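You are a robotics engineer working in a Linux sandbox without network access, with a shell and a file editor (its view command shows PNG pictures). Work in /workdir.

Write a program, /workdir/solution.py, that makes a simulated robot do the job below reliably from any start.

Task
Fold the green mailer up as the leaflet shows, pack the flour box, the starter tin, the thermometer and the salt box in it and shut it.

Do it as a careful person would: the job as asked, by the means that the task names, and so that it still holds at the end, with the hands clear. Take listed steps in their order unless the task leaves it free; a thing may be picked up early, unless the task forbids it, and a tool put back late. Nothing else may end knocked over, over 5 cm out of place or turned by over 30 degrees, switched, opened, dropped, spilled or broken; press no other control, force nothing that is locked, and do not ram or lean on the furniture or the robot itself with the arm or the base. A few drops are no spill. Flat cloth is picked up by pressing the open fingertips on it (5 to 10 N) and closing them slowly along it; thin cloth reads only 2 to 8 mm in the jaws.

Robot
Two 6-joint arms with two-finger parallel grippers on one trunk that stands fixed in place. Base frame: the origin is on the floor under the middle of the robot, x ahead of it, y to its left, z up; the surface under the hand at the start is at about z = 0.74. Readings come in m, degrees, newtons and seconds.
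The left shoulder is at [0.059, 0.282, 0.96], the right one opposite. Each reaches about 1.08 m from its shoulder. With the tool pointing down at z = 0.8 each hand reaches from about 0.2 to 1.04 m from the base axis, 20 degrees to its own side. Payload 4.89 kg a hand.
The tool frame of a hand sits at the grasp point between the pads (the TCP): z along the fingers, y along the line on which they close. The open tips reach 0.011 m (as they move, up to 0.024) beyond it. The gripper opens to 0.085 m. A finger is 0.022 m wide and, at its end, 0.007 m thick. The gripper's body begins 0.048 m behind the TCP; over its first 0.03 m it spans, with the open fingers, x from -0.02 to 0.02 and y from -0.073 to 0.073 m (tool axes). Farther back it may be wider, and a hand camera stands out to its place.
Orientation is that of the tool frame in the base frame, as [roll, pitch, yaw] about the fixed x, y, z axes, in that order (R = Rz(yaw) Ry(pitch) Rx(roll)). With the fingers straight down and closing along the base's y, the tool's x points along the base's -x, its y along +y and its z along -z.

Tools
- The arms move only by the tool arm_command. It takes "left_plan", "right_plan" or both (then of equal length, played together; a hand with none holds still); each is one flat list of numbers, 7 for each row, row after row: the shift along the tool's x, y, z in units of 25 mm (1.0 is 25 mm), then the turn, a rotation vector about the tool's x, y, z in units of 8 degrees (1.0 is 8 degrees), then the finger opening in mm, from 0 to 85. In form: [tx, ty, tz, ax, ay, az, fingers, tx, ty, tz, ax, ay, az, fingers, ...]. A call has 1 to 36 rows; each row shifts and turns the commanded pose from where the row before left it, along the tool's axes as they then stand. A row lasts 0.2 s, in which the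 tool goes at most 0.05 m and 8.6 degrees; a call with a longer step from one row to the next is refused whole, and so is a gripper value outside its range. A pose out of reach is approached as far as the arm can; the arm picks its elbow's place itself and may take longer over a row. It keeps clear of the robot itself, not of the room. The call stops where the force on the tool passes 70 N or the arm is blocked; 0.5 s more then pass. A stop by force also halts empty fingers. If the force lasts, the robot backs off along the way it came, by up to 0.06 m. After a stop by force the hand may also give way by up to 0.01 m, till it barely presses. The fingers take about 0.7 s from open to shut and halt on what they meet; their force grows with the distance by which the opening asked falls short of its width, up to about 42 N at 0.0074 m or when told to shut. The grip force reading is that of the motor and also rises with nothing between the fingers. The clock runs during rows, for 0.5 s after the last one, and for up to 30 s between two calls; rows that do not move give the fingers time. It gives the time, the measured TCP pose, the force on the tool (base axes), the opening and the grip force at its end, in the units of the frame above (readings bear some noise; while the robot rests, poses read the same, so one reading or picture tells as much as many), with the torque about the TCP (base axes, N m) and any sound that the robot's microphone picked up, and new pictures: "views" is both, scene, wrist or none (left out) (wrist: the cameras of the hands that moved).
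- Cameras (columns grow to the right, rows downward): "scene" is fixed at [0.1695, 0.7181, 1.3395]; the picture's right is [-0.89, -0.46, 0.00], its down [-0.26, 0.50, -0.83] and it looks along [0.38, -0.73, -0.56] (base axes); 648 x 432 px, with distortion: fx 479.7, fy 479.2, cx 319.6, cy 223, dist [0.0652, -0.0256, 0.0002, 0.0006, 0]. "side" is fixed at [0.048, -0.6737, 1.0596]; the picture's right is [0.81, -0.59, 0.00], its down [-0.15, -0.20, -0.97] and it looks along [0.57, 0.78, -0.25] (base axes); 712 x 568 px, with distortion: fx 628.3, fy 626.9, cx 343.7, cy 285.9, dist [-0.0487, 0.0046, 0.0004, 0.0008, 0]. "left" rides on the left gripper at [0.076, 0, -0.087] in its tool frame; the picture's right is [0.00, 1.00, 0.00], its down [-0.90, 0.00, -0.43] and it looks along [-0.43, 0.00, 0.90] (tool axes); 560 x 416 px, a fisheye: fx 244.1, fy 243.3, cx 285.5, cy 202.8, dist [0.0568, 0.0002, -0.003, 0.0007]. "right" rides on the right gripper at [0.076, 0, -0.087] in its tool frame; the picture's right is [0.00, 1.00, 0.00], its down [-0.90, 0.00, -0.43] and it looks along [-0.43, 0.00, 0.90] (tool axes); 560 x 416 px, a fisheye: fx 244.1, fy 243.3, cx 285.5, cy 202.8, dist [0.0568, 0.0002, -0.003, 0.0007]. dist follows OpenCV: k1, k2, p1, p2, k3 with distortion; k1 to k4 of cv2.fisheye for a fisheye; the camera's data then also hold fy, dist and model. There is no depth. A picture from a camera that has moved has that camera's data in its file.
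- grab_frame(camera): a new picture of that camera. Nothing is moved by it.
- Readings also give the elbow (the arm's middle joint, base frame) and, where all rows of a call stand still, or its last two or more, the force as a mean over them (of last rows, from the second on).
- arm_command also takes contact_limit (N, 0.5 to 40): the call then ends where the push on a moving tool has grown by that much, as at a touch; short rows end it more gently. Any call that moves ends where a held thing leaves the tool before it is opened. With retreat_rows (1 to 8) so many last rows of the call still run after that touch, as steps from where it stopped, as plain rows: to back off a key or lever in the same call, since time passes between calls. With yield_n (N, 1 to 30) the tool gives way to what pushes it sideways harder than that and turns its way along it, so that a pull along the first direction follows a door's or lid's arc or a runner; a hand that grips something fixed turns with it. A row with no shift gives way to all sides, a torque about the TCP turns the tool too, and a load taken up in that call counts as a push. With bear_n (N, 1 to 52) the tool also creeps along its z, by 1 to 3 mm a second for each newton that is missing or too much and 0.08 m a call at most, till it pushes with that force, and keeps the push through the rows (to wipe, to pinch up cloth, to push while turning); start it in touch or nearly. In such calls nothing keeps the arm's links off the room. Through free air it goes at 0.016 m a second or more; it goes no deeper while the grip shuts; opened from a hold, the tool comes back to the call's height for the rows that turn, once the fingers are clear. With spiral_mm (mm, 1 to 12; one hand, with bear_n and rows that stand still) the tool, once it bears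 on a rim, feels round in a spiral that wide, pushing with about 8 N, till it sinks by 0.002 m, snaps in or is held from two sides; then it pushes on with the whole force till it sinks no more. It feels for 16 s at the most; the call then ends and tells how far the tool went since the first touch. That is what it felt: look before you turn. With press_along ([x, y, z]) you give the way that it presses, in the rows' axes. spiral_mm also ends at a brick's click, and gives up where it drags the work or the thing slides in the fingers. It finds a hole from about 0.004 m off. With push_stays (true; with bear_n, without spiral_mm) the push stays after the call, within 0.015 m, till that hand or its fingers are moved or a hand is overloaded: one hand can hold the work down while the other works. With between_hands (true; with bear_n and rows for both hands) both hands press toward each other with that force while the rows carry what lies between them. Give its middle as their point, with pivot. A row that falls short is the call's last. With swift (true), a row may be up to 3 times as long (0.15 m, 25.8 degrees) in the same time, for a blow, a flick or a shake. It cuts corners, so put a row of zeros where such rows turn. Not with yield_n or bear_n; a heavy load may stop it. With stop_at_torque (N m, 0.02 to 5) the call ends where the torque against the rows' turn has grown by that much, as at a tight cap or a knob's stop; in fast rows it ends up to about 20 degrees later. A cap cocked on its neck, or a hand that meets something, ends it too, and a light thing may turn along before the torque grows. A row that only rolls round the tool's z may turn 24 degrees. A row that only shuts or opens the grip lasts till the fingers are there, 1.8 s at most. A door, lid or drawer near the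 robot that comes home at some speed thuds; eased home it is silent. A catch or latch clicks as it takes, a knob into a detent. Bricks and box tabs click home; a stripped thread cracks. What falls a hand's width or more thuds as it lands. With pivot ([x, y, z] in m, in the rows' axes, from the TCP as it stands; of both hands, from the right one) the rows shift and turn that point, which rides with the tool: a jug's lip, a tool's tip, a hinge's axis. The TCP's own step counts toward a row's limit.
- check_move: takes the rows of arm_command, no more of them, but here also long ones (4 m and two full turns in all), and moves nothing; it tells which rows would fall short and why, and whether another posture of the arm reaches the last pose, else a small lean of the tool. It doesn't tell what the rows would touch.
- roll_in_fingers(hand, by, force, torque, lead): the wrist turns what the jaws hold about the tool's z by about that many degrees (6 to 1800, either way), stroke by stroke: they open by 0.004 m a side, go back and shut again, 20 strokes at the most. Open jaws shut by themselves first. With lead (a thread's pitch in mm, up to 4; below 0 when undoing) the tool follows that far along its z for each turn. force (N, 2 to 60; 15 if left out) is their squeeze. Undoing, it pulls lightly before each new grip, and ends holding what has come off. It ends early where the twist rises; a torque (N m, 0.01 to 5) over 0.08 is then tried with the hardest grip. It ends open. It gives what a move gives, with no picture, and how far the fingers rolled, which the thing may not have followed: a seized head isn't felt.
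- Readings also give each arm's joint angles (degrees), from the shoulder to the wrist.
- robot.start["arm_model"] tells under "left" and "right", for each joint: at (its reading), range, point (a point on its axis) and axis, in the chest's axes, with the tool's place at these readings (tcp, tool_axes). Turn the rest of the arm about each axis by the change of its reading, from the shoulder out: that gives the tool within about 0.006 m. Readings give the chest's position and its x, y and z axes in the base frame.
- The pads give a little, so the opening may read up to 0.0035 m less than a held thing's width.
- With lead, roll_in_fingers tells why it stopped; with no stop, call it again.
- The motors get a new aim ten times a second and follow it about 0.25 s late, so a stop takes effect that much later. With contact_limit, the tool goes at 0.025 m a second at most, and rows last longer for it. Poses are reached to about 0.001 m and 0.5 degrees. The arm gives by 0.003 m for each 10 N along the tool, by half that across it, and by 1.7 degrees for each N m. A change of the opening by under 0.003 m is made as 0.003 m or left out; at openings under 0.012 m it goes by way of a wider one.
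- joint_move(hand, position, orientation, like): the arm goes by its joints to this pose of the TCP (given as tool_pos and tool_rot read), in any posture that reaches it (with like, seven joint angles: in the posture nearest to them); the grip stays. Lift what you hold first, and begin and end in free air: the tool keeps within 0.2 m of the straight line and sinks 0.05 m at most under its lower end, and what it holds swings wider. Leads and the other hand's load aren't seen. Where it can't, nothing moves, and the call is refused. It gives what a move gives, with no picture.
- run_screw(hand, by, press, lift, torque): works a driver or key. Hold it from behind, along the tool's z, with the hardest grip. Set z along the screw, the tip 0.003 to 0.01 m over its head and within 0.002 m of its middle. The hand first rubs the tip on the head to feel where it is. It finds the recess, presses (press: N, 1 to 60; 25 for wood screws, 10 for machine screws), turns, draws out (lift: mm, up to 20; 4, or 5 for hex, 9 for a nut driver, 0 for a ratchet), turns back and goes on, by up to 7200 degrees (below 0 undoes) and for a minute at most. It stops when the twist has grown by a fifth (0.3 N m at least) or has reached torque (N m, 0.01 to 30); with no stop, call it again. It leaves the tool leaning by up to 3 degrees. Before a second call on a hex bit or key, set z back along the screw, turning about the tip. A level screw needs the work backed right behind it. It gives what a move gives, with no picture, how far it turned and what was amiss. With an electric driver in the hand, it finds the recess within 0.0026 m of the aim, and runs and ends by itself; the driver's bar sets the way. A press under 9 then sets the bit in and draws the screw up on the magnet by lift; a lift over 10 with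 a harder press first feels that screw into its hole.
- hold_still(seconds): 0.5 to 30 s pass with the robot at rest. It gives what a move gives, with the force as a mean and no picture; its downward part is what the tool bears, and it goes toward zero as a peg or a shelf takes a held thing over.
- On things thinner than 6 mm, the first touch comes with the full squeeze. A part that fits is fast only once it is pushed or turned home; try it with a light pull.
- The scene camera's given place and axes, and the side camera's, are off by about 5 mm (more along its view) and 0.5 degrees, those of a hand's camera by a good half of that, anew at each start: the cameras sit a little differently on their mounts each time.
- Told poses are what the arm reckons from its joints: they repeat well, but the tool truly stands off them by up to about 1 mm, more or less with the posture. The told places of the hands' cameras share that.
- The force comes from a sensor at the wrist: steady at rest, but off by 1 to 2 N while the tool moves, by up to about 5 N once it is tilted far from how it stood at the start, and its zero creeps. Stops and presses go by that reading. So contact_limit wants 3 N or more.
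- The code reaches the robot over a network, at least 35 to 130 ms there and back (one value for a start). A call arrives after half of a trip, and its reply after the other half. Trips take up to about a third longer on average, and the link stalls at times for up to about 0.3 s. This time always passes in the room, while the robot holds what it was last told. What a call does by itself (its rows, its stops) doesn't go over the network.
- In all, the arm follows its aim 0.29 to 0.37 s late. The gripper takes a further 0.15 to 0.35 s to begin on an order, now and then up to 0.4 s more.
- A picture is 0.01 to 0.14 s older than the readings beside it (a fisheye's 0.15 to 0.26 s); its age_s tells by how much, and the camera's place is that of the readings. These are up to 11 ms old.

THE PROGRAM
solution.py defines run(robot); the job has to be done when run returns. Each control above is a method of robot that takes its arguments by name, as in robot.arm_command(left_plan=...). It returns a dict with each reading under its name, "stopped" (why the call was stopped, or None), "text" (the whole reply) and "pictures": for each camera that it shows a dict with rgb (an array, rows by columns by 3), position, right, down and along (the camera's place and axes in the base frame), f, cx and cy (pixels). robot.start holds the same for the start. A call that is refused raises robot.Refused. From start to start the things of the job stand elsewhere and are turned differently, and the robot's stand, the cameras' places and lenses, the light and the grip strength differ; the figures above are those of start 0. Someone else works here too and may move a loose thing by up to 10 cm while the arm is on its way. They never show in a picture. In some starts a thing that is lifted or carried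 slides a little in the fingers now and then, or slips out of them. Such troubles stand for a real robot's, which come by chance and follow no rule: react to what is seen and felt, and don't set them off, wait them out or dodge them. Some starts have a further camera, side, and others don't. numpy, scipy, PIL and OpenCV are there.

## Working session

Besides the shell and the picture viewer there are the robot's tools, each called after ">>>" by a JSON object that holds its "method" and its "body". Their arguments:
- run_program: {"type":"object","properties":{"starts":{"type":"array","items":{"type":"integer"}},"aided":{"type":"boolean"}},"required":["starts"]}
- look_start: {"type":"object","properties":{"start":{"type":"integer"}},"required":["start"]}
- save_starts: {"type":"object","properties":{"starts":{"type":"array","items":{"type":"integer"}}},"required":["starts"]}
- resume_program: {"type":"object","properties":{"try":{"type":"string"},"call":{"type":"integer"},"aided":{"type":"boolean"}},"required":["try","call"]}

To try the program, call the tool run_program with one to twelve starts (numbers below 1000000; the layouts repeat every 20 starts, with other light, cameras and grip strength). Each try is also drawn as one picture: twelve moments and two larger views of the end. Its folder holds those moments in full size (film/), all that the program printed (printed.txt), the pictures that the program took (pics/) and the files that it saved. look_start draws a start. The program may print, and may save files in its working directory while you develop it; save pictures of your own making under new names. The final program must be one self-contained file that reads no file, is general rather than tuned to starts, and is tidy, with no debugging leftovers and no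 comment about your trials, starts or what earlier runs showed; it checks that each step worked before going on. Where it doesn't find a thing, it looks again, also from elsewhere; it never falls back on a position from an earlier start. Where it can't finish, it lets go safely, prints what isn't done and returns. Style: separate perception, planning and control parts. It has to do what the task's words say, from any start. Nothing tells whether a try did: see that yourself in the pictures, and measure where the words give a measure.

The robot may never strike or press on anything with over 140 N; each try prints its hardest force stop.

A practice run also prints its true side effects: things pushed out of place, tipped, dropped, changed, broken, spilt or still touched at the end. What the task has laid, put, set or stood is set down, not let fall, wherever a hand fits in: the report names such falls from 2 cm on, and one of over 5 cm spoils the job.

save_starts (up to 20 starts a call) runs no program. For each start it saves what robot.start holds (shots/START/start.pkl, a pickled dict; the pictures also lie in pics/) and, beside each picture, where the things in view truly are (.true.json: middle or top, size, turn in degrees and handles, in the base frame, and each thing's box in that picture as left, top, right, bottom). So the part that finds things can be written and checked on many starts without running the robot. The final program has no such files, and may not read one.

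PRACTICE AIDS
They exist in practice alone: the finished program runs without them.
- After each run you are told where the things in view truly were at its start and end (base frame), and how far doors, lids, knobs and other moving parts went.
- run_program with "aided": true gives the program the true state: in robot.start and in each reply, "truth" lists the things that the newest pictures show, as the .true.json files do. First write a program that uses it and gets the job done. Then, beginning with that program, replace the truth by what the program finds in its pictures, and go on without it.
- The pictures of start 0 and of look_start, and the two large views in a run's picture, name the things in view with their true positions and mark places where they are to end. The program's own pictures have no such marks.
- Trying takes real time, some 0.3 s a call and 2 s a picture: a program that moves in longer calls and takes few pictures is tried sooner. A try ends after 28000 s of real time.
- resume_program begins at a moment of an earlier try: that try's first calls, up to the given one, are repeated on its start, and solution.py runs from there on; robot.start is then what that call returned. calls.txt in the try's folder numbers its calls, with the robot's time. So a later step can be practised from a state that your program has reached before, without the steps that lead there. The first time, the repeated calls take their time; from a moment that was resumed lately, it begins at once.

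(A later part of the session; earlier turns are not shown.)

View /workdir/tmp/a.png

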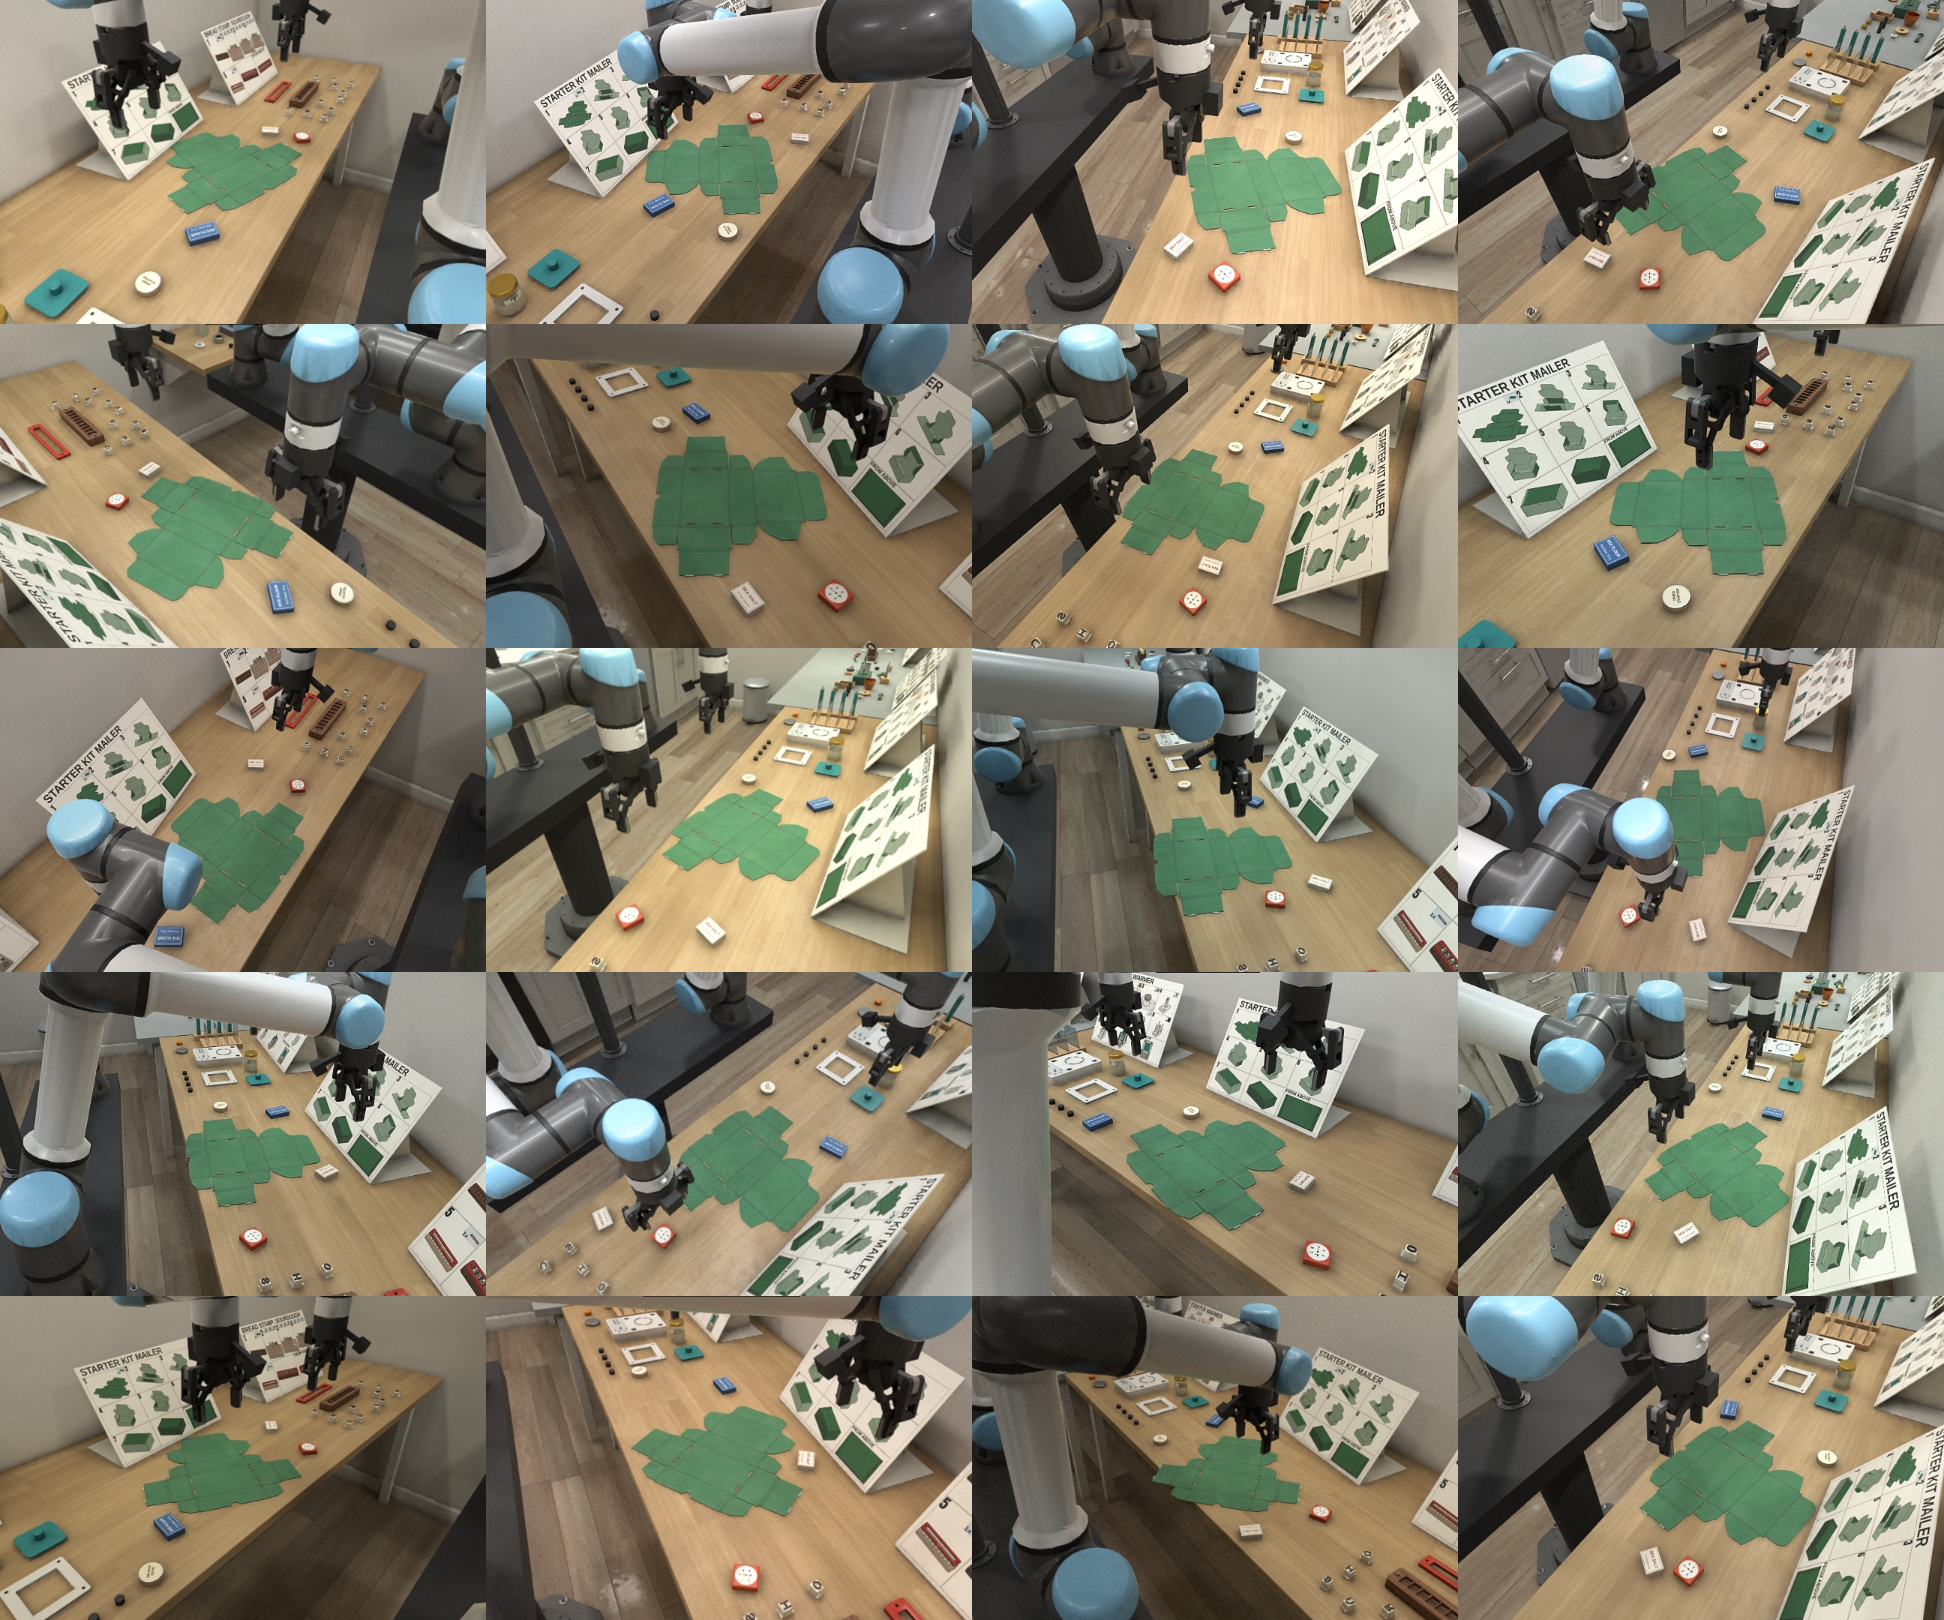

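```bash
cd /workdir; mkdir -p dev; cat > dev/base.py <<'E'
import numpy as np, cv2, json, pickle
from scipy.spatial.transform import Rotation as Rot
np.set_printoptions(precision=4, suppress=True, linewidth=170)
def unit(v):
    v=np.asarray(v,float); return v/np.linalg.norm(v)
def rot(axis,deg): return Rot.from_rotvec(unit(axis)*np.radians(deg)).as_matrix()
def tool(z,y):
    z=unit(z); y=np.asarray(y,float); y=unit(y-z*(y@z)); return np.column_stack([np.cross(y,z),y,z])
DOWN=tool([0,0,-1],[0,1,0])
H=('left','right')
class Bot:
    def __init__(s,robot):
        s.r=robot; s.last=robot.start; s.grip={h:robot.start[h+'_opening']*1000 for h in H}
        s.grip={h:float(np.clip(g,0,85)) if g>4 else 0. for h,g in s.grip.items()}
        s.truth={}; s.note(robot.start); s.n=0
    def note(s,rep):
        s.last=rep
        for t in rep.get('truth',[]) or []: s.truth[t['name']]=t
    def pose(s,h):
        return np.array(s.last[h+'_tool_pos']),Rot.from_euler('xyz',s.last[h+'_tool_rot'],degrees=True).as_matrix()
    def force(s,h): return np.array(s.last[h+'_contact_force'])
    def rows(s,h,poses):
        p,R=s.pose(h); out=[]
        for q,Q,g in poses:
            out+=list(R.T@(q-p)/.025)+list(Rot.from_matrix(R.T@Q).as_rotvec(degrees=True)/8)+[float(g)]
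            p,R=q,Q
        return [float(x) for x in out]
    def go(s,left=None,right=None,step=.04,turn=8,**kw):
        """left/right: list of waypoints (p,R,grip); equal length, played together"""
        W={h:w for h,w in (('left',left),('right',right)) if w is not None}
        W={h:(w if isinstance(w,list) else [w]) for h,w in W.items()}
        cur={h:s.pose(h) for h in W}; seq={h:[] for h in W}
        for i in range(max(len(w) for w in W.values())):
            T={}
            for h,w in W.items():
                p,R,g=w[min(i,len(w)-1)]
                p=cur[h][0] if p is None else np.asarray(p,float); R=cur[h][1] if R is None else R
                if g is not None: s.grip[h]=g
                T[h]=(p,R,Rot.from_matrix(cur[h][1].T@R).as_rotvec())
            n=max(1,max(int(np.ceil(max(np.linalg.norm(T[h][0]-cur[h][0])/step,np.degrees(np.linalg.norm(T[h][2]))/turn))) for h in W))
            for h in W:
                for k in range(1,n+1):
                    seq[h].append((cur[h][0]+(T[h][0]-cur[h][0])*k/n,cur[h][1]@Rot.from_rotvec(T[h][2]*k/n).as_matrix(),s.grip[h]))
                cur[h]=T[h][:2]
        N=len(next(iter(seq.values()))); views=kw.pop('views',None)
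        for a in range(0,N,36):
            args={h+'_plan':s.rows(h,seq[h][a:a+36]) for h in W}
            if views and a+36>=N: args['views']=views
            s.note(s.r.arm_command(**args,**kw))
            if s.last['stopped']: print('STOPPED',s.last['stopped']); break
        return s.last
    def grab(s,cam):
        rep=s.r.grab_frame(camera=cam)
        for t in rep.get('truth',[]) or []: s.truth[t['name']]=t
        return rep['pictures'][cam]
    def show(s,tag=''):
        print(tag,'t=%.1f'%s.last['time_s'],*[f"{h[0]}: {np.array(s.last[h+'_tool_pos'])} {np.array(s.last[h+'_tool_rot'])} F{s.force(h)} o={s.last[h+'_opening']}" for h in H])
E
cat > dev/e1.py <<'E'
def run(robot):
    b=Bot(robot)
    m=b.truth['green mailer']; c=np.array(m['centre']); Z=rot([0,0,1],m['yaw']+90)
    b.go(left=([.5,.45,1.05],DOWN,None),right=(c+Z@[0.06,0,.2],Z@DOWN,None),views='both'); b.show()
    print(b.last['text'])
    Rv=Z@rot([0,1,0],25.5)@DOWN
    def camat(p,R): return p-R@[.076,0,-.087]
    for off in ([0.05,0,.25],[0,0,.15],[0,-.12,.13],[0,.12,.13],[.15,0,.17]):
        b.go(right=(camat(c+Z@off,Rv),Rv,None),views='wrist'); b.show()
    R=rot([0,1,0],-25)@DOWN
    for p in ([.70,-.08,.95],[.73,-.15,.93],[.73,0,.93]):
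        b.go(right=(camat(np.array(p),R)+[-.03,0,.03],R,None),views='wrist'); b.show()
    b.go(right=([.5,-.1,1.0],DOWN,0)); b.go(right=[(None,None,0)]*3,views='wrist');b.show()
    b.grab('side')
    for n,t in b.truth.items():
        if 'mailer' in n: print(t)
E
cat dev/base.py dev/e1.py > solution.py
```

```text
(no output)
```

>>> {"method": "run_program", "body": {"starts": [0], "aided": true}}

```text
start 0: the program ran to its end; ended at 22 s after 12 calls; force stops 0; side effects: none; picture: runs/002_start0/film.png
truly, at the start (base frame, m): green mailer middle [0.557, -0.039, 0.741], turned -112.0 degrees; flour box middle [0.522, 0.224, 0.748], turned 48.0 degrees; green mailer inside top [0.561, -0.041, 0.743], turned -112.0 degrees; starter tin middle [0.542, 0.39, 0.749], turned -5.0 degrees; thermometer middle [0.464, -0.306, 0.748], turned 125.0 degrees; salt box middle [0.575, -0.299, 0.748], turned -159.0 degrees; green mailer right inner wall middle [0.487, -0.212, 0.741], turned to 0.0 degrees (shut 90.0, open 0.0); green mailer right wall top middle [0.499, -0.183, 0.741], turned to 0.0 degrees (shut 90.0, open 0.0); green mailer right outer wall middle [0.511, -0.153, 0.741], turned to -0.0 degrees (shut 90.0, open 0.0); green mailer right back ear middle [0.59, -0.175, 0.741], turned to 0.0 degrees (shut 90.0, open 0.0); green mailer right front ear middle [0.439, -0.113, 0.741], turned to -0.0 degrees (shut 90.0, open 0.0); green mailer right lid wing middle [0.671, -0.198, 0.741], turned to 0.0 degrees (shut 90.0, open 0.0); green mailer left inner wall middle [0.628, 0.133, 0.741], turned to 0.0 degrees (shut 90.0, open 0.0); green mailer left wall top middle [0.616, 0.104, 0.741], turned to 0.0 degrees (shut 90.0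, open 0.0); green mailer back wall middle [0.634, -0.071, 0.741], turned to -0.0 degrees (shut 90.0, open 0.0); letter o block middle [0.572, -0.465, 0.753], turned -170.0 degrees
truly, at the end (base frame, m): green mailer middle [0.557, -0.039, 0.741], turned -112.0 degrees; flour box middle [0.522, 0.224, 0.748], turned 48.0 degrees; green mailer inside top [0.561, -0.041, 0.743], turned -112.0 degrees; starter tin middle [0.542, 0.39, 0.749], turned -5.0 degrees; thermometer middle [0.464, -0.306, 0.748], turned 125.0 degrees; salt box middle [0.575, -0.299, 0.748], turned -159.0 degrees; green mailer right outer wall middle [0.511, -0.153, 0.741], turned to -0.0 degrees (shut 90.0, open 0.0); green mailer right front ear middle [0.439, -0.113, 0.741], turned to -0.0 degrees (shut 90.0, open 0.0); green mailer right wall top middle [0.499, -0.183, 0.741], turned to 0.0 degrees (shut 90.0, open 0.0); green mailer front wall middle [0.481, -0.008, 0.741], turned to 0.0 degrees (shut 90.0, open 0.0); green mailer right inner wall middle [0.487, -0.212, 0.741], turned to 0.0 degrees (shut 90.0, open 0.0); green mailer right back ear middle [0.59, -0.175, 0.741], turned to 0.0 degrees (shut 90.0, open 0.0); green mailer back wall middle [0.634, -0.071, 0.741], turned to -0.0 degrees (shut 90.0, open 0.0); post cap middle [0.417, 0.454, 0.746], turned -90.0 degrees; post cap middle [0.417, 0.506, 0.746], turned -90.0 degrees; top frame middle [0.542, 0.535, 0.744], turned -90.0 degrees
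truly, parts that move: green mailer right inner wall turns from 90 (shut) to 0 (open) degrees: 0 at the start, 0 to 0 on the way, 0 at the end; green mailer right wall top turns from 90 (shut) to 0 (open) degrees: 0 at the start, 0 to 0 on the way, 0 at the end; green mailer right outer wall turns from 90 (shut) to 0 (open) degrees: -0 at the start, -0 to -0 on the way, -0 at the end; green mailer right back ear turns from 90 (shut) to 0 (open) degrees: 0 at the start, 0 to 0 on the way, 0 at the end; green mailer right front ear turns from 90 (shut) to 0 (open) degrees: -0 at the start, -0 to -0 on the way, -0 at the end; green mailer right lid wing turns from 90 (shut) to 0 (open) degrees: 0 at the start, 0 to 0 on the way, 0 at the end; green mailer left inner wall turns from 90 (shut) to 0 (open) degrees: 0 at the start, 0 to 0 on the way, 0 at the end; green mailer left wall top turns from 90 (shut) to 0 (open) degrees: 0 at the start, 0 to 0 on the way, 0 at the end
ot': [0.446, -0.091, 0.741], 'now': -0.0, 'shut_open': [90.0, 0.0]}
{'name': 'green mailer right lid wing', 'centre': [0.671, -0.198, 0.741], 'handles': [[0.674, -0.22, 0.741]], 'moves': 'turns', 'axis': [-0.92, 0.38, 0.0], 'pivot': [0.677, -0.177, 0.741], 'now': 0.0, 'shut_open': [90.0, 0.0]}
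{'name': 'green mailer left inner wall', 'centre': [0.628, 0.133, 0.741], 'handles': [[0.636, 0.152, 0.741]], 'moves': 'turns', 'axis': [0.92, -0.38, 0.0], 'pivot': [0.618, 0.107, 0.741], 'now': 0.0, 'shut_open': [90.0, 0.0]}
{'name': 'green mailer left wall top', 'centre': [0.616, 0.104, 0.741], 'moves': 'turns', 'axis': [0.92, -0.38, 0.0], 'pivot': [0.615, 0.101, 0.741], 'now': 0.0, 'shut_open': [90.0, 0.0]}
{'name': 'green mailer back wall', 'centre': [0.634, -0.071, 0.741], 'moves': 'turns', 'axis': [-0.38, -0.92, 0.0], 'pivot': [0.607, -0.06, 0.741], 'now': -0.0, 'shut_open': [90.0, 0.0]}
{'name': 'green mailer lid', 'centre': [0.71, -0.102, 0.741], 'moves': 'turns', 'axis': [-0.38, -0.92, 0.0], 'pivot': [0.661, -0.082, 0.741], 'now': -0.0, 'shut_open': [90.0, 0.0]}
{'name': 'green mailer left back ear', 'centre': [0.676, 0.035, 0.741], 'handles': [[0.679, 0.053, 0.741]], 'moves': 'turns', 'axis': [0.92, -0.38, 0.0], 'pivot': [0.669, 0.012, 0.741], 'now': 0.0, 'shut_open': [90.0, 0.0]}
{'name': 'green mailer left outer wall', 'centre': [0.604, 0.074, 0.741], 'moves': 'turns', 'axis': [0.92, -0.38, 0.0], 'pivot': [0.593, 0.047, 0.741], 'now': -0.0, 'shut_open': [90.0, 0.0]}
{'name': 'green mailer front wall', 'centre': [0.481, -0.008, 0.741], 'moves': 'turns', 'axis': [0.38, 0.92, 0.0], 'pivot': [0.507, -0.019, 0.741], 'now': 0.0, 'shut_open': [90.0, 0.0]}
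{'name': 'green mailer left lid wing', 'centre': [0.749, -0.007, 0.741], 'handles': [[0.767, 0.007, 0.741]], 'moves': 'turns', 'axis': [0.92, -0.38, 0.0], 'pivot': [0.739, -0.025, 0.741], 'now': 0.0, 'shut_open': [90.0, 0.0]}
{'name': 'green mailer tuck flap', 'centre': [0.781, -0.131, 0.741], 'handles': [[0.798, -0.138, 0.741]], 'moves': 'turns', 'axis': [-0.38, -0.92, 0.0], 'pivot': [0.758, -0.122, 0.741], 'now': -0.0, 'shut_open': [90.0, 0.0]}
{'name': 'green mailer left front ear', 'centre': [0.525, 0.097, 0.741], 'handles': [[0.536, 0.112, 0.741]], 'moves': 'turns', 'axis': [0.92, -0.38, 0.0], 'pivot': [0.514, 0.076, 0.741], 'now': -0.0, 'shut_open': [90.0, 0.0]}
{'name': 'mailer leaflet', 'centre': [0.922, -0.068, 0.873], 'size': [0.42, 0.193, 0.265], 'yaw': -88.0, 'tilt': 0, 'foot_top_z': [0.74, 1.005]}
```

```bash
cd /workdir; ls -R runs/002_start0; cat runs/002_start0/calls.txt | cut -c1-200; head -40 runs/002_start0/printed.txt | cut -c1-250
```

```text
runs/002_start0:
calls.txt
film
film.png
pics
printed.txt
solution.py

runs/002_start0/film:
00_0s.png
01_0s.png
02_2s.png
03_2s.png
04_9s.png
05_9s.png
06_15s.png
07_15s.png
08_21s.png
09_21s.png
10_22s.png
11_22s.png

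runs/002_start0/pics:
000_left.json
000_left.png
000_right.json
000_right.png
000_scene.json
000_scene.png
000_side.json
000_side.png
001_left.json
001_left.png
001_right.json
001_right.png
001_scene.json
001_scene.png
002_right.json
002_right.png
003_right.json
003_right.png
004_right.json
004_right.png
005_right.json
005_right.png
007_right.json
007_right.png
008_right.json
008_right.png
009_right.json
009_right.png
011_right.json
011_right.png
014_right.json
014_right.png
015_side.json
015_side.png
1 2.0 s arm_command
2 3.6 s arm_command
3 4.8 s arm_command
4 6.3 s arm_command
5 9.1 s arm_command
6 11.6 s arm_command
7 13.7 s arm_command
8 14.8 s arm_command
9 17.1 s arm_command
10 20.6 s arm_command
11 21.9 s arm_command
12 21.9 s grab_frame
 t=2.0 l: [0.4995 0.4501 1.05  ] [-179.9    0.   180. ] F[-0.5  0.8  0.4] o=0.0852 r: [ 0.6124 -0.0616  0.9406] [179.9   0.  158.2] F[-0.6 -0.5  0. ] o=0.0852
time_s: 2.0
left_tool_pos: [0.4995, 0.4501, 1.05]
left_tool_rot: [-179.9, 0.0, 180.0]
left_contact_force: [-0.5, 0.8, 0.4]
left_ft_torque: [-0.13, -0.08, 0.02]
left_opening: 0.0852
left_gripper_force: 0.1
left_joint angles: [-21.7, -8.4, 0.0, 111.5, 103.0, 89.9, -21.7]
left_elbow: [0.005, 0.391, 1.38]
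right_tool_pos: [0.6124, -0.0616, 0.9406]
right_tool_rot: [179.9, 0.0, 158.2]
right_contact_force: [-0.6, -0.5, 0.0]
right_ft_torque: [0.06, -0.08, 0.0]
right_opening: 0.0852
right_gripper_force: 0.1
right_joint angles: [21.2, 26.0, 0.0, 88.0, 114.1, 89.9, 43.0]
right_elbow: [0.2311, -0.346, 1.3422]
left joints allow a turn about the tool's z of: [150.0, -190.0]
right joints allow a turn about the tool's z of: [130.0, -210.0]
chest position: [0.0, -0.0001, 0.9601]
chest axes: [[1.0, 0.0002, 0.0], [-0.0002, 1.0, 0.0], [0.0, 0.0, 1.0]]
 t=3.6 l: [0.4998 0.4497 1.0502] [180.   0. 180.] F[0.5 0.2 0.6] o=0.0852 r: [ 0.6314 -0.0694  0.8803] [-179.9  -25.5  157.8] F[-1.4  0.3  0.1] o=0.0852
 t=4.8 l: [0.4997 0.4498 1.0502] [180.   0. 180.] F[0.2 0.2 0.8] o=0.0852 r: [ 0.5868 -0.051   0.7803] [-179.9  -25.4  157.8] F[-0.8  0.7  0.5] o=0.0852
 t=6.3 l: [0.4999 0.4497 1.0501] [-179.9    0.   180. ] F[ 0.6 -0.4  0.2] o=0.0852 r: [ 0.5409 -0.1618  0.7589] [179.7 -25.5 158.3] F[-0.8  1.2  0.5] o=0.0852
 t=9.1 l: [0.4997 0.4496 1.0501] [180.   0. 180.] F[0.5 0.1 0. ] o=0.0852 r: [0.6314 0.0602 0.7588] [-179.8  -25.5  157.8] F[-1.4  0.7  0.2] o=0.0852
 t=11.6 l: [0.4996 0.4498 1.0501] [180.   0. 180.] F[-0.3 -0.4  0.1] o=0.0852 r: [ 0.7246 -0.1054  0.7995] [-179.8  -25.5  157.8] F[-1.2 -0.1  1.3] o=0.0852
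 t=13.7 l: [0.4998 0.4497 1.05  ] [180.   0. 180.] F[0.7 0.7 0.1] o=0.0852 r: [ 0.7755 -0.0803  0.9339] [ 179.8   25.  -179.8] F[ 0.6 -1.9 -0.6] o=0.0852
 t=14.8 l: [0.4996 0.4497 1.0501] [180.   0. 180.] F[-0.6  0.8  0.1] o=0.0852 r: [ 0.8057 -0.1503  0.9133] [179.8  25.  179.7] F[ 0.5 -1.3 -0.2] o=0.0852
 t=17.1 l: [0.4996 0.4498 1.0501] [180.   0. 180.] F[-0.3 -0.7  0.4] o=0.0852 r: [ 0.8052 -0.0016  0.9125] [ 179.9   25.  -179.8] F[ 0.6 -1.2 -0.4] o=0.0852
 t=21.9 l: [0.4996 0.4498 1.0501] [180.   0. 180.] F[ 0.7  0.5 -0.2] o=0.0852 r: [ 0.5001 -0.098   1.0006] [-179.6    0.  -179.9] F[ 0.  -0.8 -0.5] o=0.0
{'name': 'green mailer', 'centre': [0.557, -0.039, 0.741], 'size': [0.186, 0.108, 0.003], 'yaw': -112.0, 'tilt': 0, 'foot_top_z': [0.74, 0.743]}
{'name': 'green mailer inside', 'top': [0.561, -0.041, 0.743], 'size': [0.142, 0.081], 'yaw': -112.0}
{'name': 'green mailer right inner wall', 'centre': [0.487, -0.212, 0.741], 'handles': [[0.479, -0.231, 0.741]], 'moves': 'turns', 'axis': [-0.92, 0.38, 0.0], 'pivot': [0.497, -0.186, 0.741], 'now': 0.0, 'shut_open': [90.0, 0.0]}
{'name': 'green mailer right wall top', 'centre': [0.499, -0.183, 0.741], 'moves': 'turns', 'axis': [-0.92, 0.38, 0.0], 'pivot': [0.5, -0.179, 0.741], 'now': 0.0, 'shut_open': [90.0, 0.0]}
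{'name': 'green mailer right outer wall', 'centre': [0.511, -0.153, 0.741], 'moves': 'turns', 'axis': [-0.92, 0.38, 0.0], 'pivot': [0.522, -0.126, 0.741], 'now': -0.0, 'shut_open': [90.0, 0.0]}
{'name': 'green mailer right back ear', 'centre': [0.59, -0.175, 0.741], 'handles': [[0.579, -0.191, 0.741]], 'moves': 'turns', 'axis': [-0.92, 0.38, 0.0], 'pivot': [0.601, -0.154, 0.741], 'now': 0.0, 'shut_open': [90.0, 0.0]}
{'name': 'green mailer right front ear', 'centre': [0.439, -0.113, 0.741], 'handles': [[0.435, -0.132, 0.741]], 'moves': 'turns', 'axis': [-0.92, 0.38, 0.0], 'pivot': [0.446, -0.091, 0.741], 'now': -0.0, 'shut_open': [90.0, 0.0]}
{'name': 'green mailer right lid wing', 'centre': [0.671, -0.198, 0.741], 'handles': [[0.674, -0.22, 0.741]], 'moves': 'turns', 'axis': [-0.92, 0.38, 0.0], 'pivot': [0.677, -0.177, 0.741], 'now': 0.0, 'shut_open': [90.0, 0.0]}
{'name': 'green mailer left inner wall', 'centre': [0.628, 0.133, 0.741], 'handles': [[0.636, 0.152, 0.741]], 'moves': 'turns', 'axis': [0.92, -0.38, 0.0], 'pivot': [0.618, 0.107, 0.741], 'now': 0.0, 'shut_open': [90.0, 0.0]}
```

```bash
cd /workdir; cat > dev/cam.py <<'E'
import numpy as np, cv2, json
def load(path):
    d=json.load(open(path+'.json')); d['rgb']=cv2.imread(path+'.png')[...,::-1].copy(); return d
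def project(c,P):
    P=np.asarray(P,float); Q=(P-np.array(c['position']))@np.array([c['right'],c['down'],c['along']]).T
    x,y,z=Q[...,0],Q[...,1],Q[...,2]; k=c['dist']
    if c['model']=='fisheye':
        r=np.hypot(x,y)+1e-12; t=np.arctan2(r,z); td=t*(1+k[0]*t**2+k[1]*t**4+k[2]*t**6+k[3]*t**8); u,v=x/r*td,y/r*td
    else:
        x,y=x/z,y/z; r2=x*x+y*y; s=1+k[0]*r2+k[1]*r2**2+k[4]*r2**3
        u=x*s+2*k[2]*x*y+k[3]*(r2+2*x*x); v=y*s+k[2]*(r2+2*y*y)+2*k[3]*x*y
    return np.stack([c['f']*u+c['cx'],c['fy']*v+c['cy']],-1)
def ortho(c,o,ex,ey,w,h,res):
    """image cols along ex, rows along ey, origin o at centre"""
    u,v=np.meshgrid((np.arange(w)-w/2)*res,(np.arange(h)-h/2)*res)
    P=np.asarray(o)+u[...,None]*np.asarray(ex)+v[...,None]*np.asarray(ey)
    m=project(c,P).astype(np.float32)
    return cv2.remap(c['rgb'],m[...,0],m[...,1],cv2.INTER_CUBIC)
E
python3 - <<'E'
import sys; sys.path.insert(0,'dev')
from cam import *
a=np.radians(-22.4); X=np.array([np.cos(a),np.sin(a),0]); Y=np.array([-np.sin(a),np.cos(a),0])
o=np.array([.557,-.0393,.743])
c=load('runs/002_start0/pics/002_right')
im=ortho(c,o+X*.08,-Y,-X,1500,1400,1/3000)[...,::-1].copy()
for k in range(-24,25,2):
    u=750-k*30; cv2.line(im,(u,0),(u,1400),(0,0,0) if k else (0,0,255),1) if k%4==0 else None; cv2.putText(im,str(k*10),(u-15,15),0,.45,(255,0,0),1)
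for k in range(-14,32,2):
    v=700+240-k*30; cv2.line(im,(0,v),(1500,v),(0,0,0) if k else (0,0,255),1) if k%4==0 else None; cv2.putText(im,str(k*10),(0,v),0,.45,(255,0,0),1)
cv2.imwrite('tmp/a.png',im)
cv2.imwrite('tmp/b.png',np.vstack([np.hstack([cv2.resize(cv2.imread(f'runs/002_start0/pics/{n}.png')[::-1,::-1],(840,624),interpolation=cv2.INTER_CUBIC) for n in r]) for r in (('008_right','011_right'),('004_right','014_right'))]))
E
```

```text
(no output)
```

View /workdir/tmp/a.png

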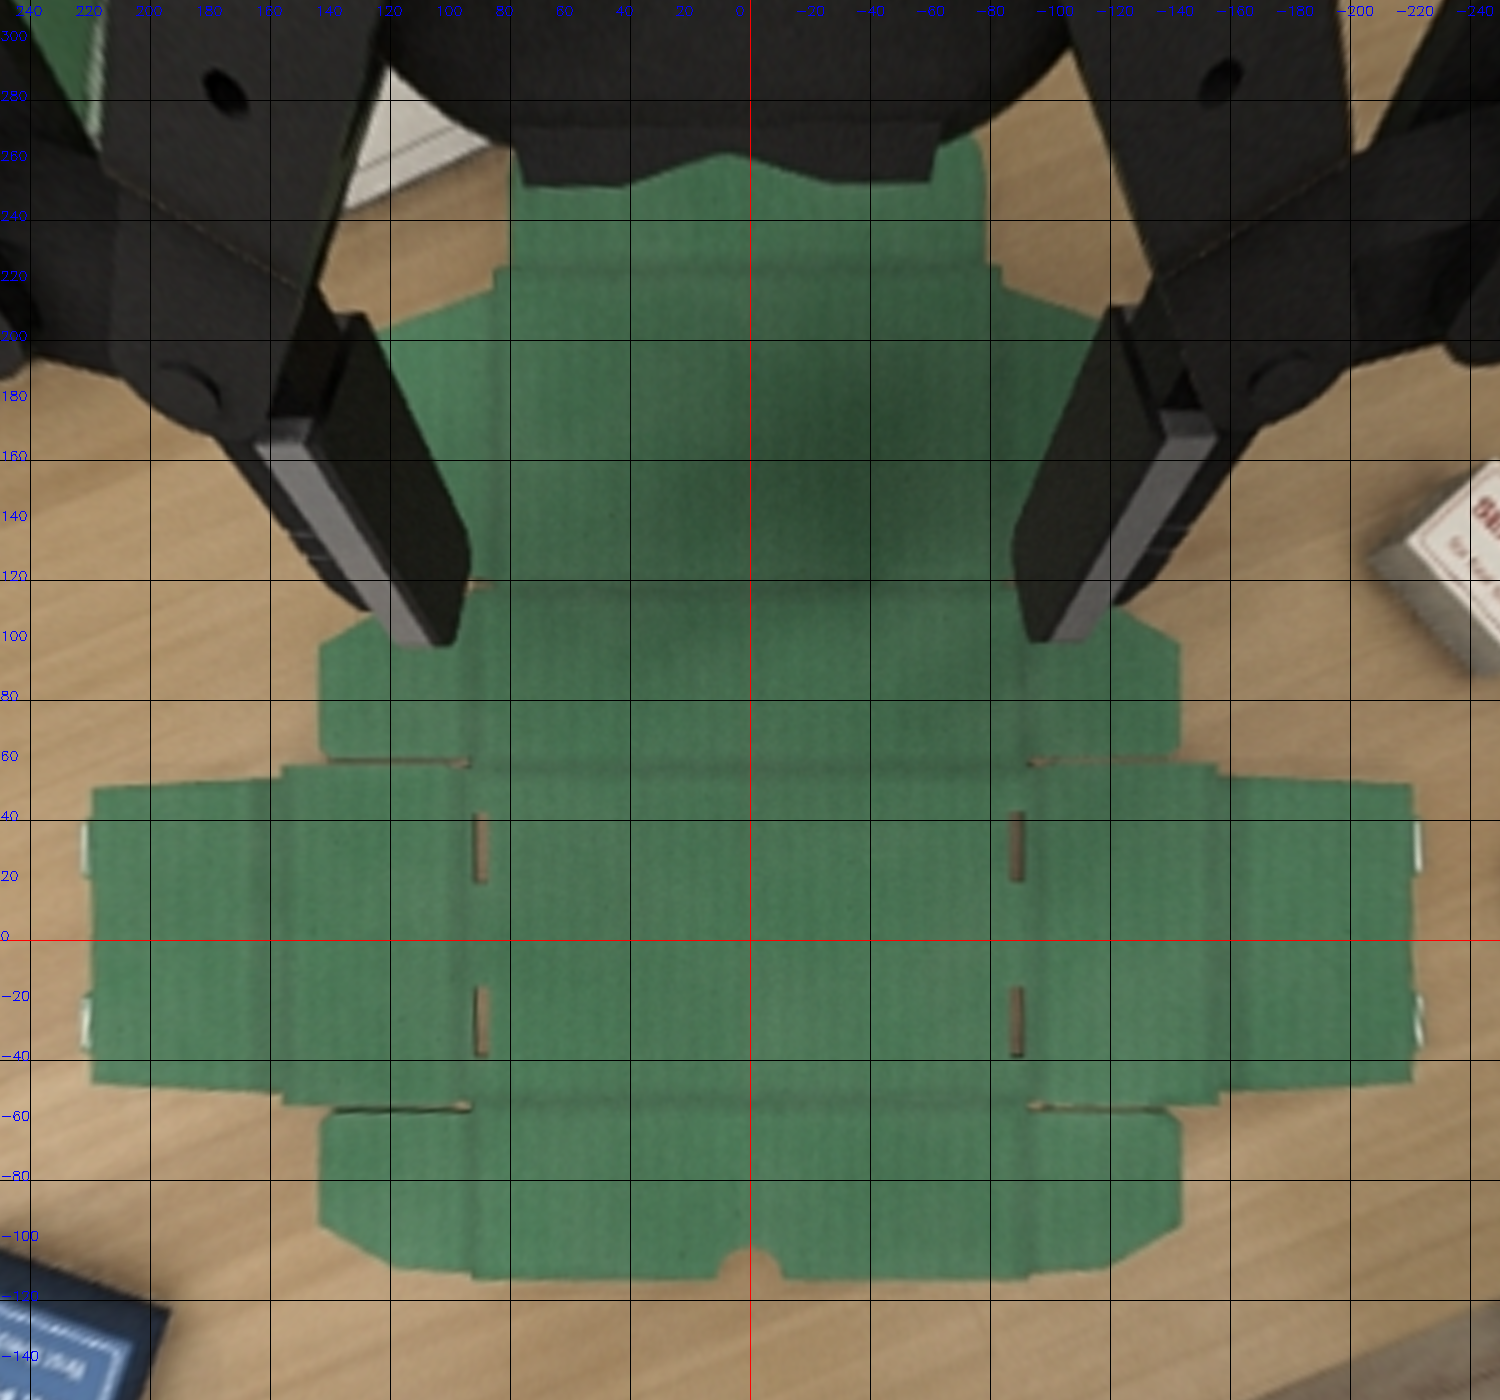

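View /workdir/tmp/b.png

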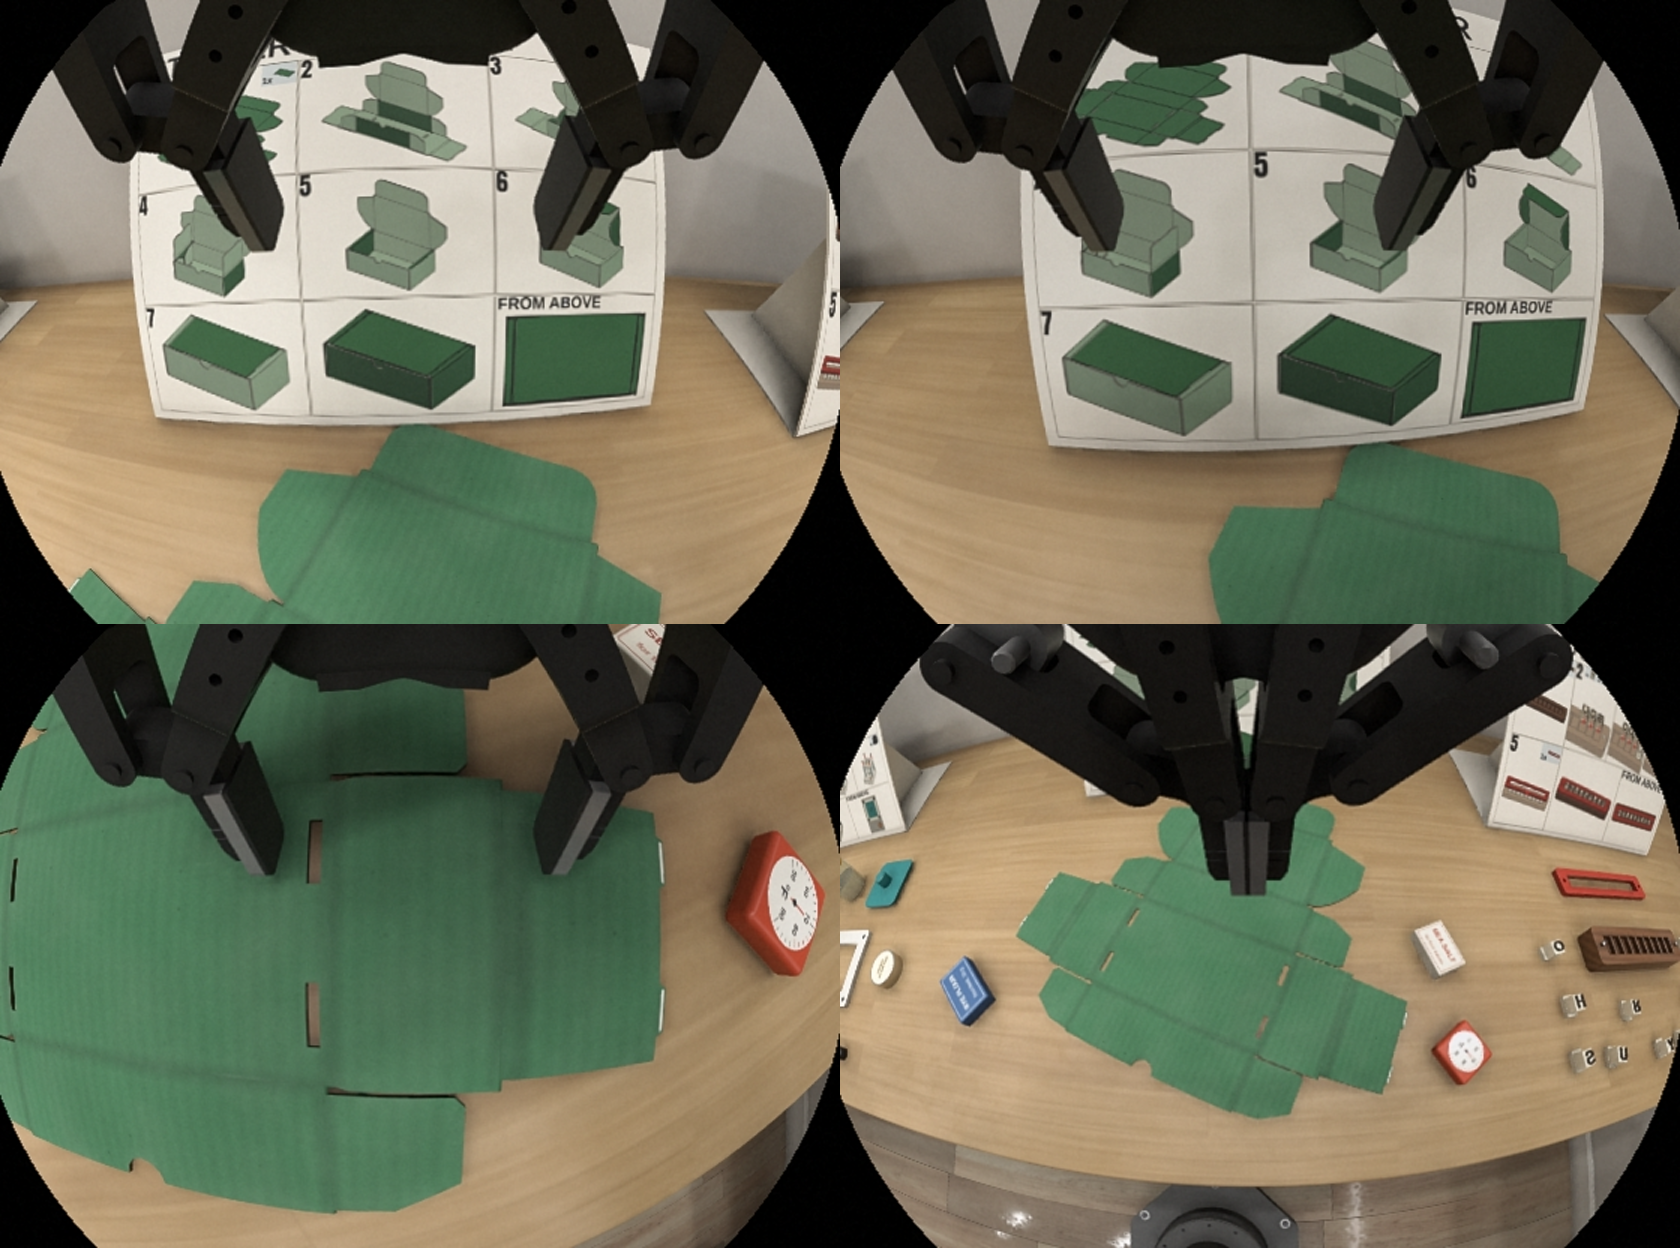

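```bash
cd /workdir; cat >> dev/base.py <<'E'
SHORT={'front wall':'F','back wall':'B','lid':'L','tuck flap':'T','left front ear':'lfe','left back ear':'lbe','right front ear':'rfe','right back ear':'rbe','left outer wall':'lo','left wall top':'lt','left inner wall':'li','right outer wall':'ro','right wall top':'rt','right inner wall':'ri','left lid wing':'lw','right lid wing':'rw'}
def angles(b,cams=('scene','side')):
    b.truth={}
    for c in cams: b.grab(c)
    m=b.truth.get('green mailer',{})
    print('   ANG',' '.join(f"{v}={b.truth['green mailer '+k]['now']:.0f}" for k,v in SHORT.items() if 'green mailer '+k in b.truth),m.get('centre'),m.get('yaw'),m.get('tilt'))
def boxframe(b):
    T=b.truth; 
    m=T['green mailer']; c=np.array(m['centre'],float); c[2]=.74
    return c,rot([0,0,1],m['yaw']+90)
E
cat > dev/e2.py <<'E'
def run(robot):
    b=Bot(robot)
    c,Z=boxframe(b); W=lambda *p: c+Z@np.array(p)/1000
    RL=Z@rot([1,0,0],-25)@rot([0,0,1],-90)@DOWN; RR=Z@rot([0,0,1],90)@DOWN
    tip=lambda p,R,d=.024: p-R[:,2]*d
    b.go(left=(tip(W(20,70,100),RL),RL,0),right=(tip(W(-130,-50,100),RR),RR,0)); b.show()
    b.go(left=(tip(W(20,70,20),RL),RL,0),right=(tip(W(-130,-50,15),RR),RR,0)); b.show()
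    b.go(right=(tip(W(-130,-50,-10),RR),RR,0),contact_limit=4); b.show('table')
    b.note(robot.hold_still(seconds=.5)); b.show()
    z0=b.pose('right')[0][2]+b.force('right')[2]*.0003
    b.go(left=(tip(W(20,70,-10),RL),RL,0),contact_limit=6); b.show('base')
    b.go(left=(b.pose('left')[0]-[0,0,.003],RL,0)); b.show('base+3')
    b.note(robot.hold_still(seconds=.5)); b.show()
    b.note(robot.arm_command(left_plan=[0,0,0,0,0,0,0]*3)); b.show('zero rows')
    b.note(robot.arm_command(left_plan=[0,0,0,0,0,0,0]*3)); b.show('zero rows')
    d=z0-.74; print('tip',d)
    P=lambda x,z: W(x,-50,z)+[0,0,d]
    b.go(right=(P(-130,.7),RR,0)); b.show()
    b.go(right=(P(-110,.7),RR,0),contact_limit=4,views='both'); b.show('edge')
    b.note(robot.hold_still(seconds=.5)); b.show()
    x=(Z.T@(b.pose('right')[0]-c))[0]*1000; print('x',x)
    r=58.5
    for a in (3,6,10,15,20,30):
        t=np.radians(a)
        b.go(right=(P(x+.3+r*(1-np.cos(t)),.7+r*np.sin(t)),RR,0)); b.show(a); angles(b,['side'])
    b.grab('right'); b.grab('left')
E
cat dev/base.py dev/e2.py > solution.py
```

```text
(no output)
```

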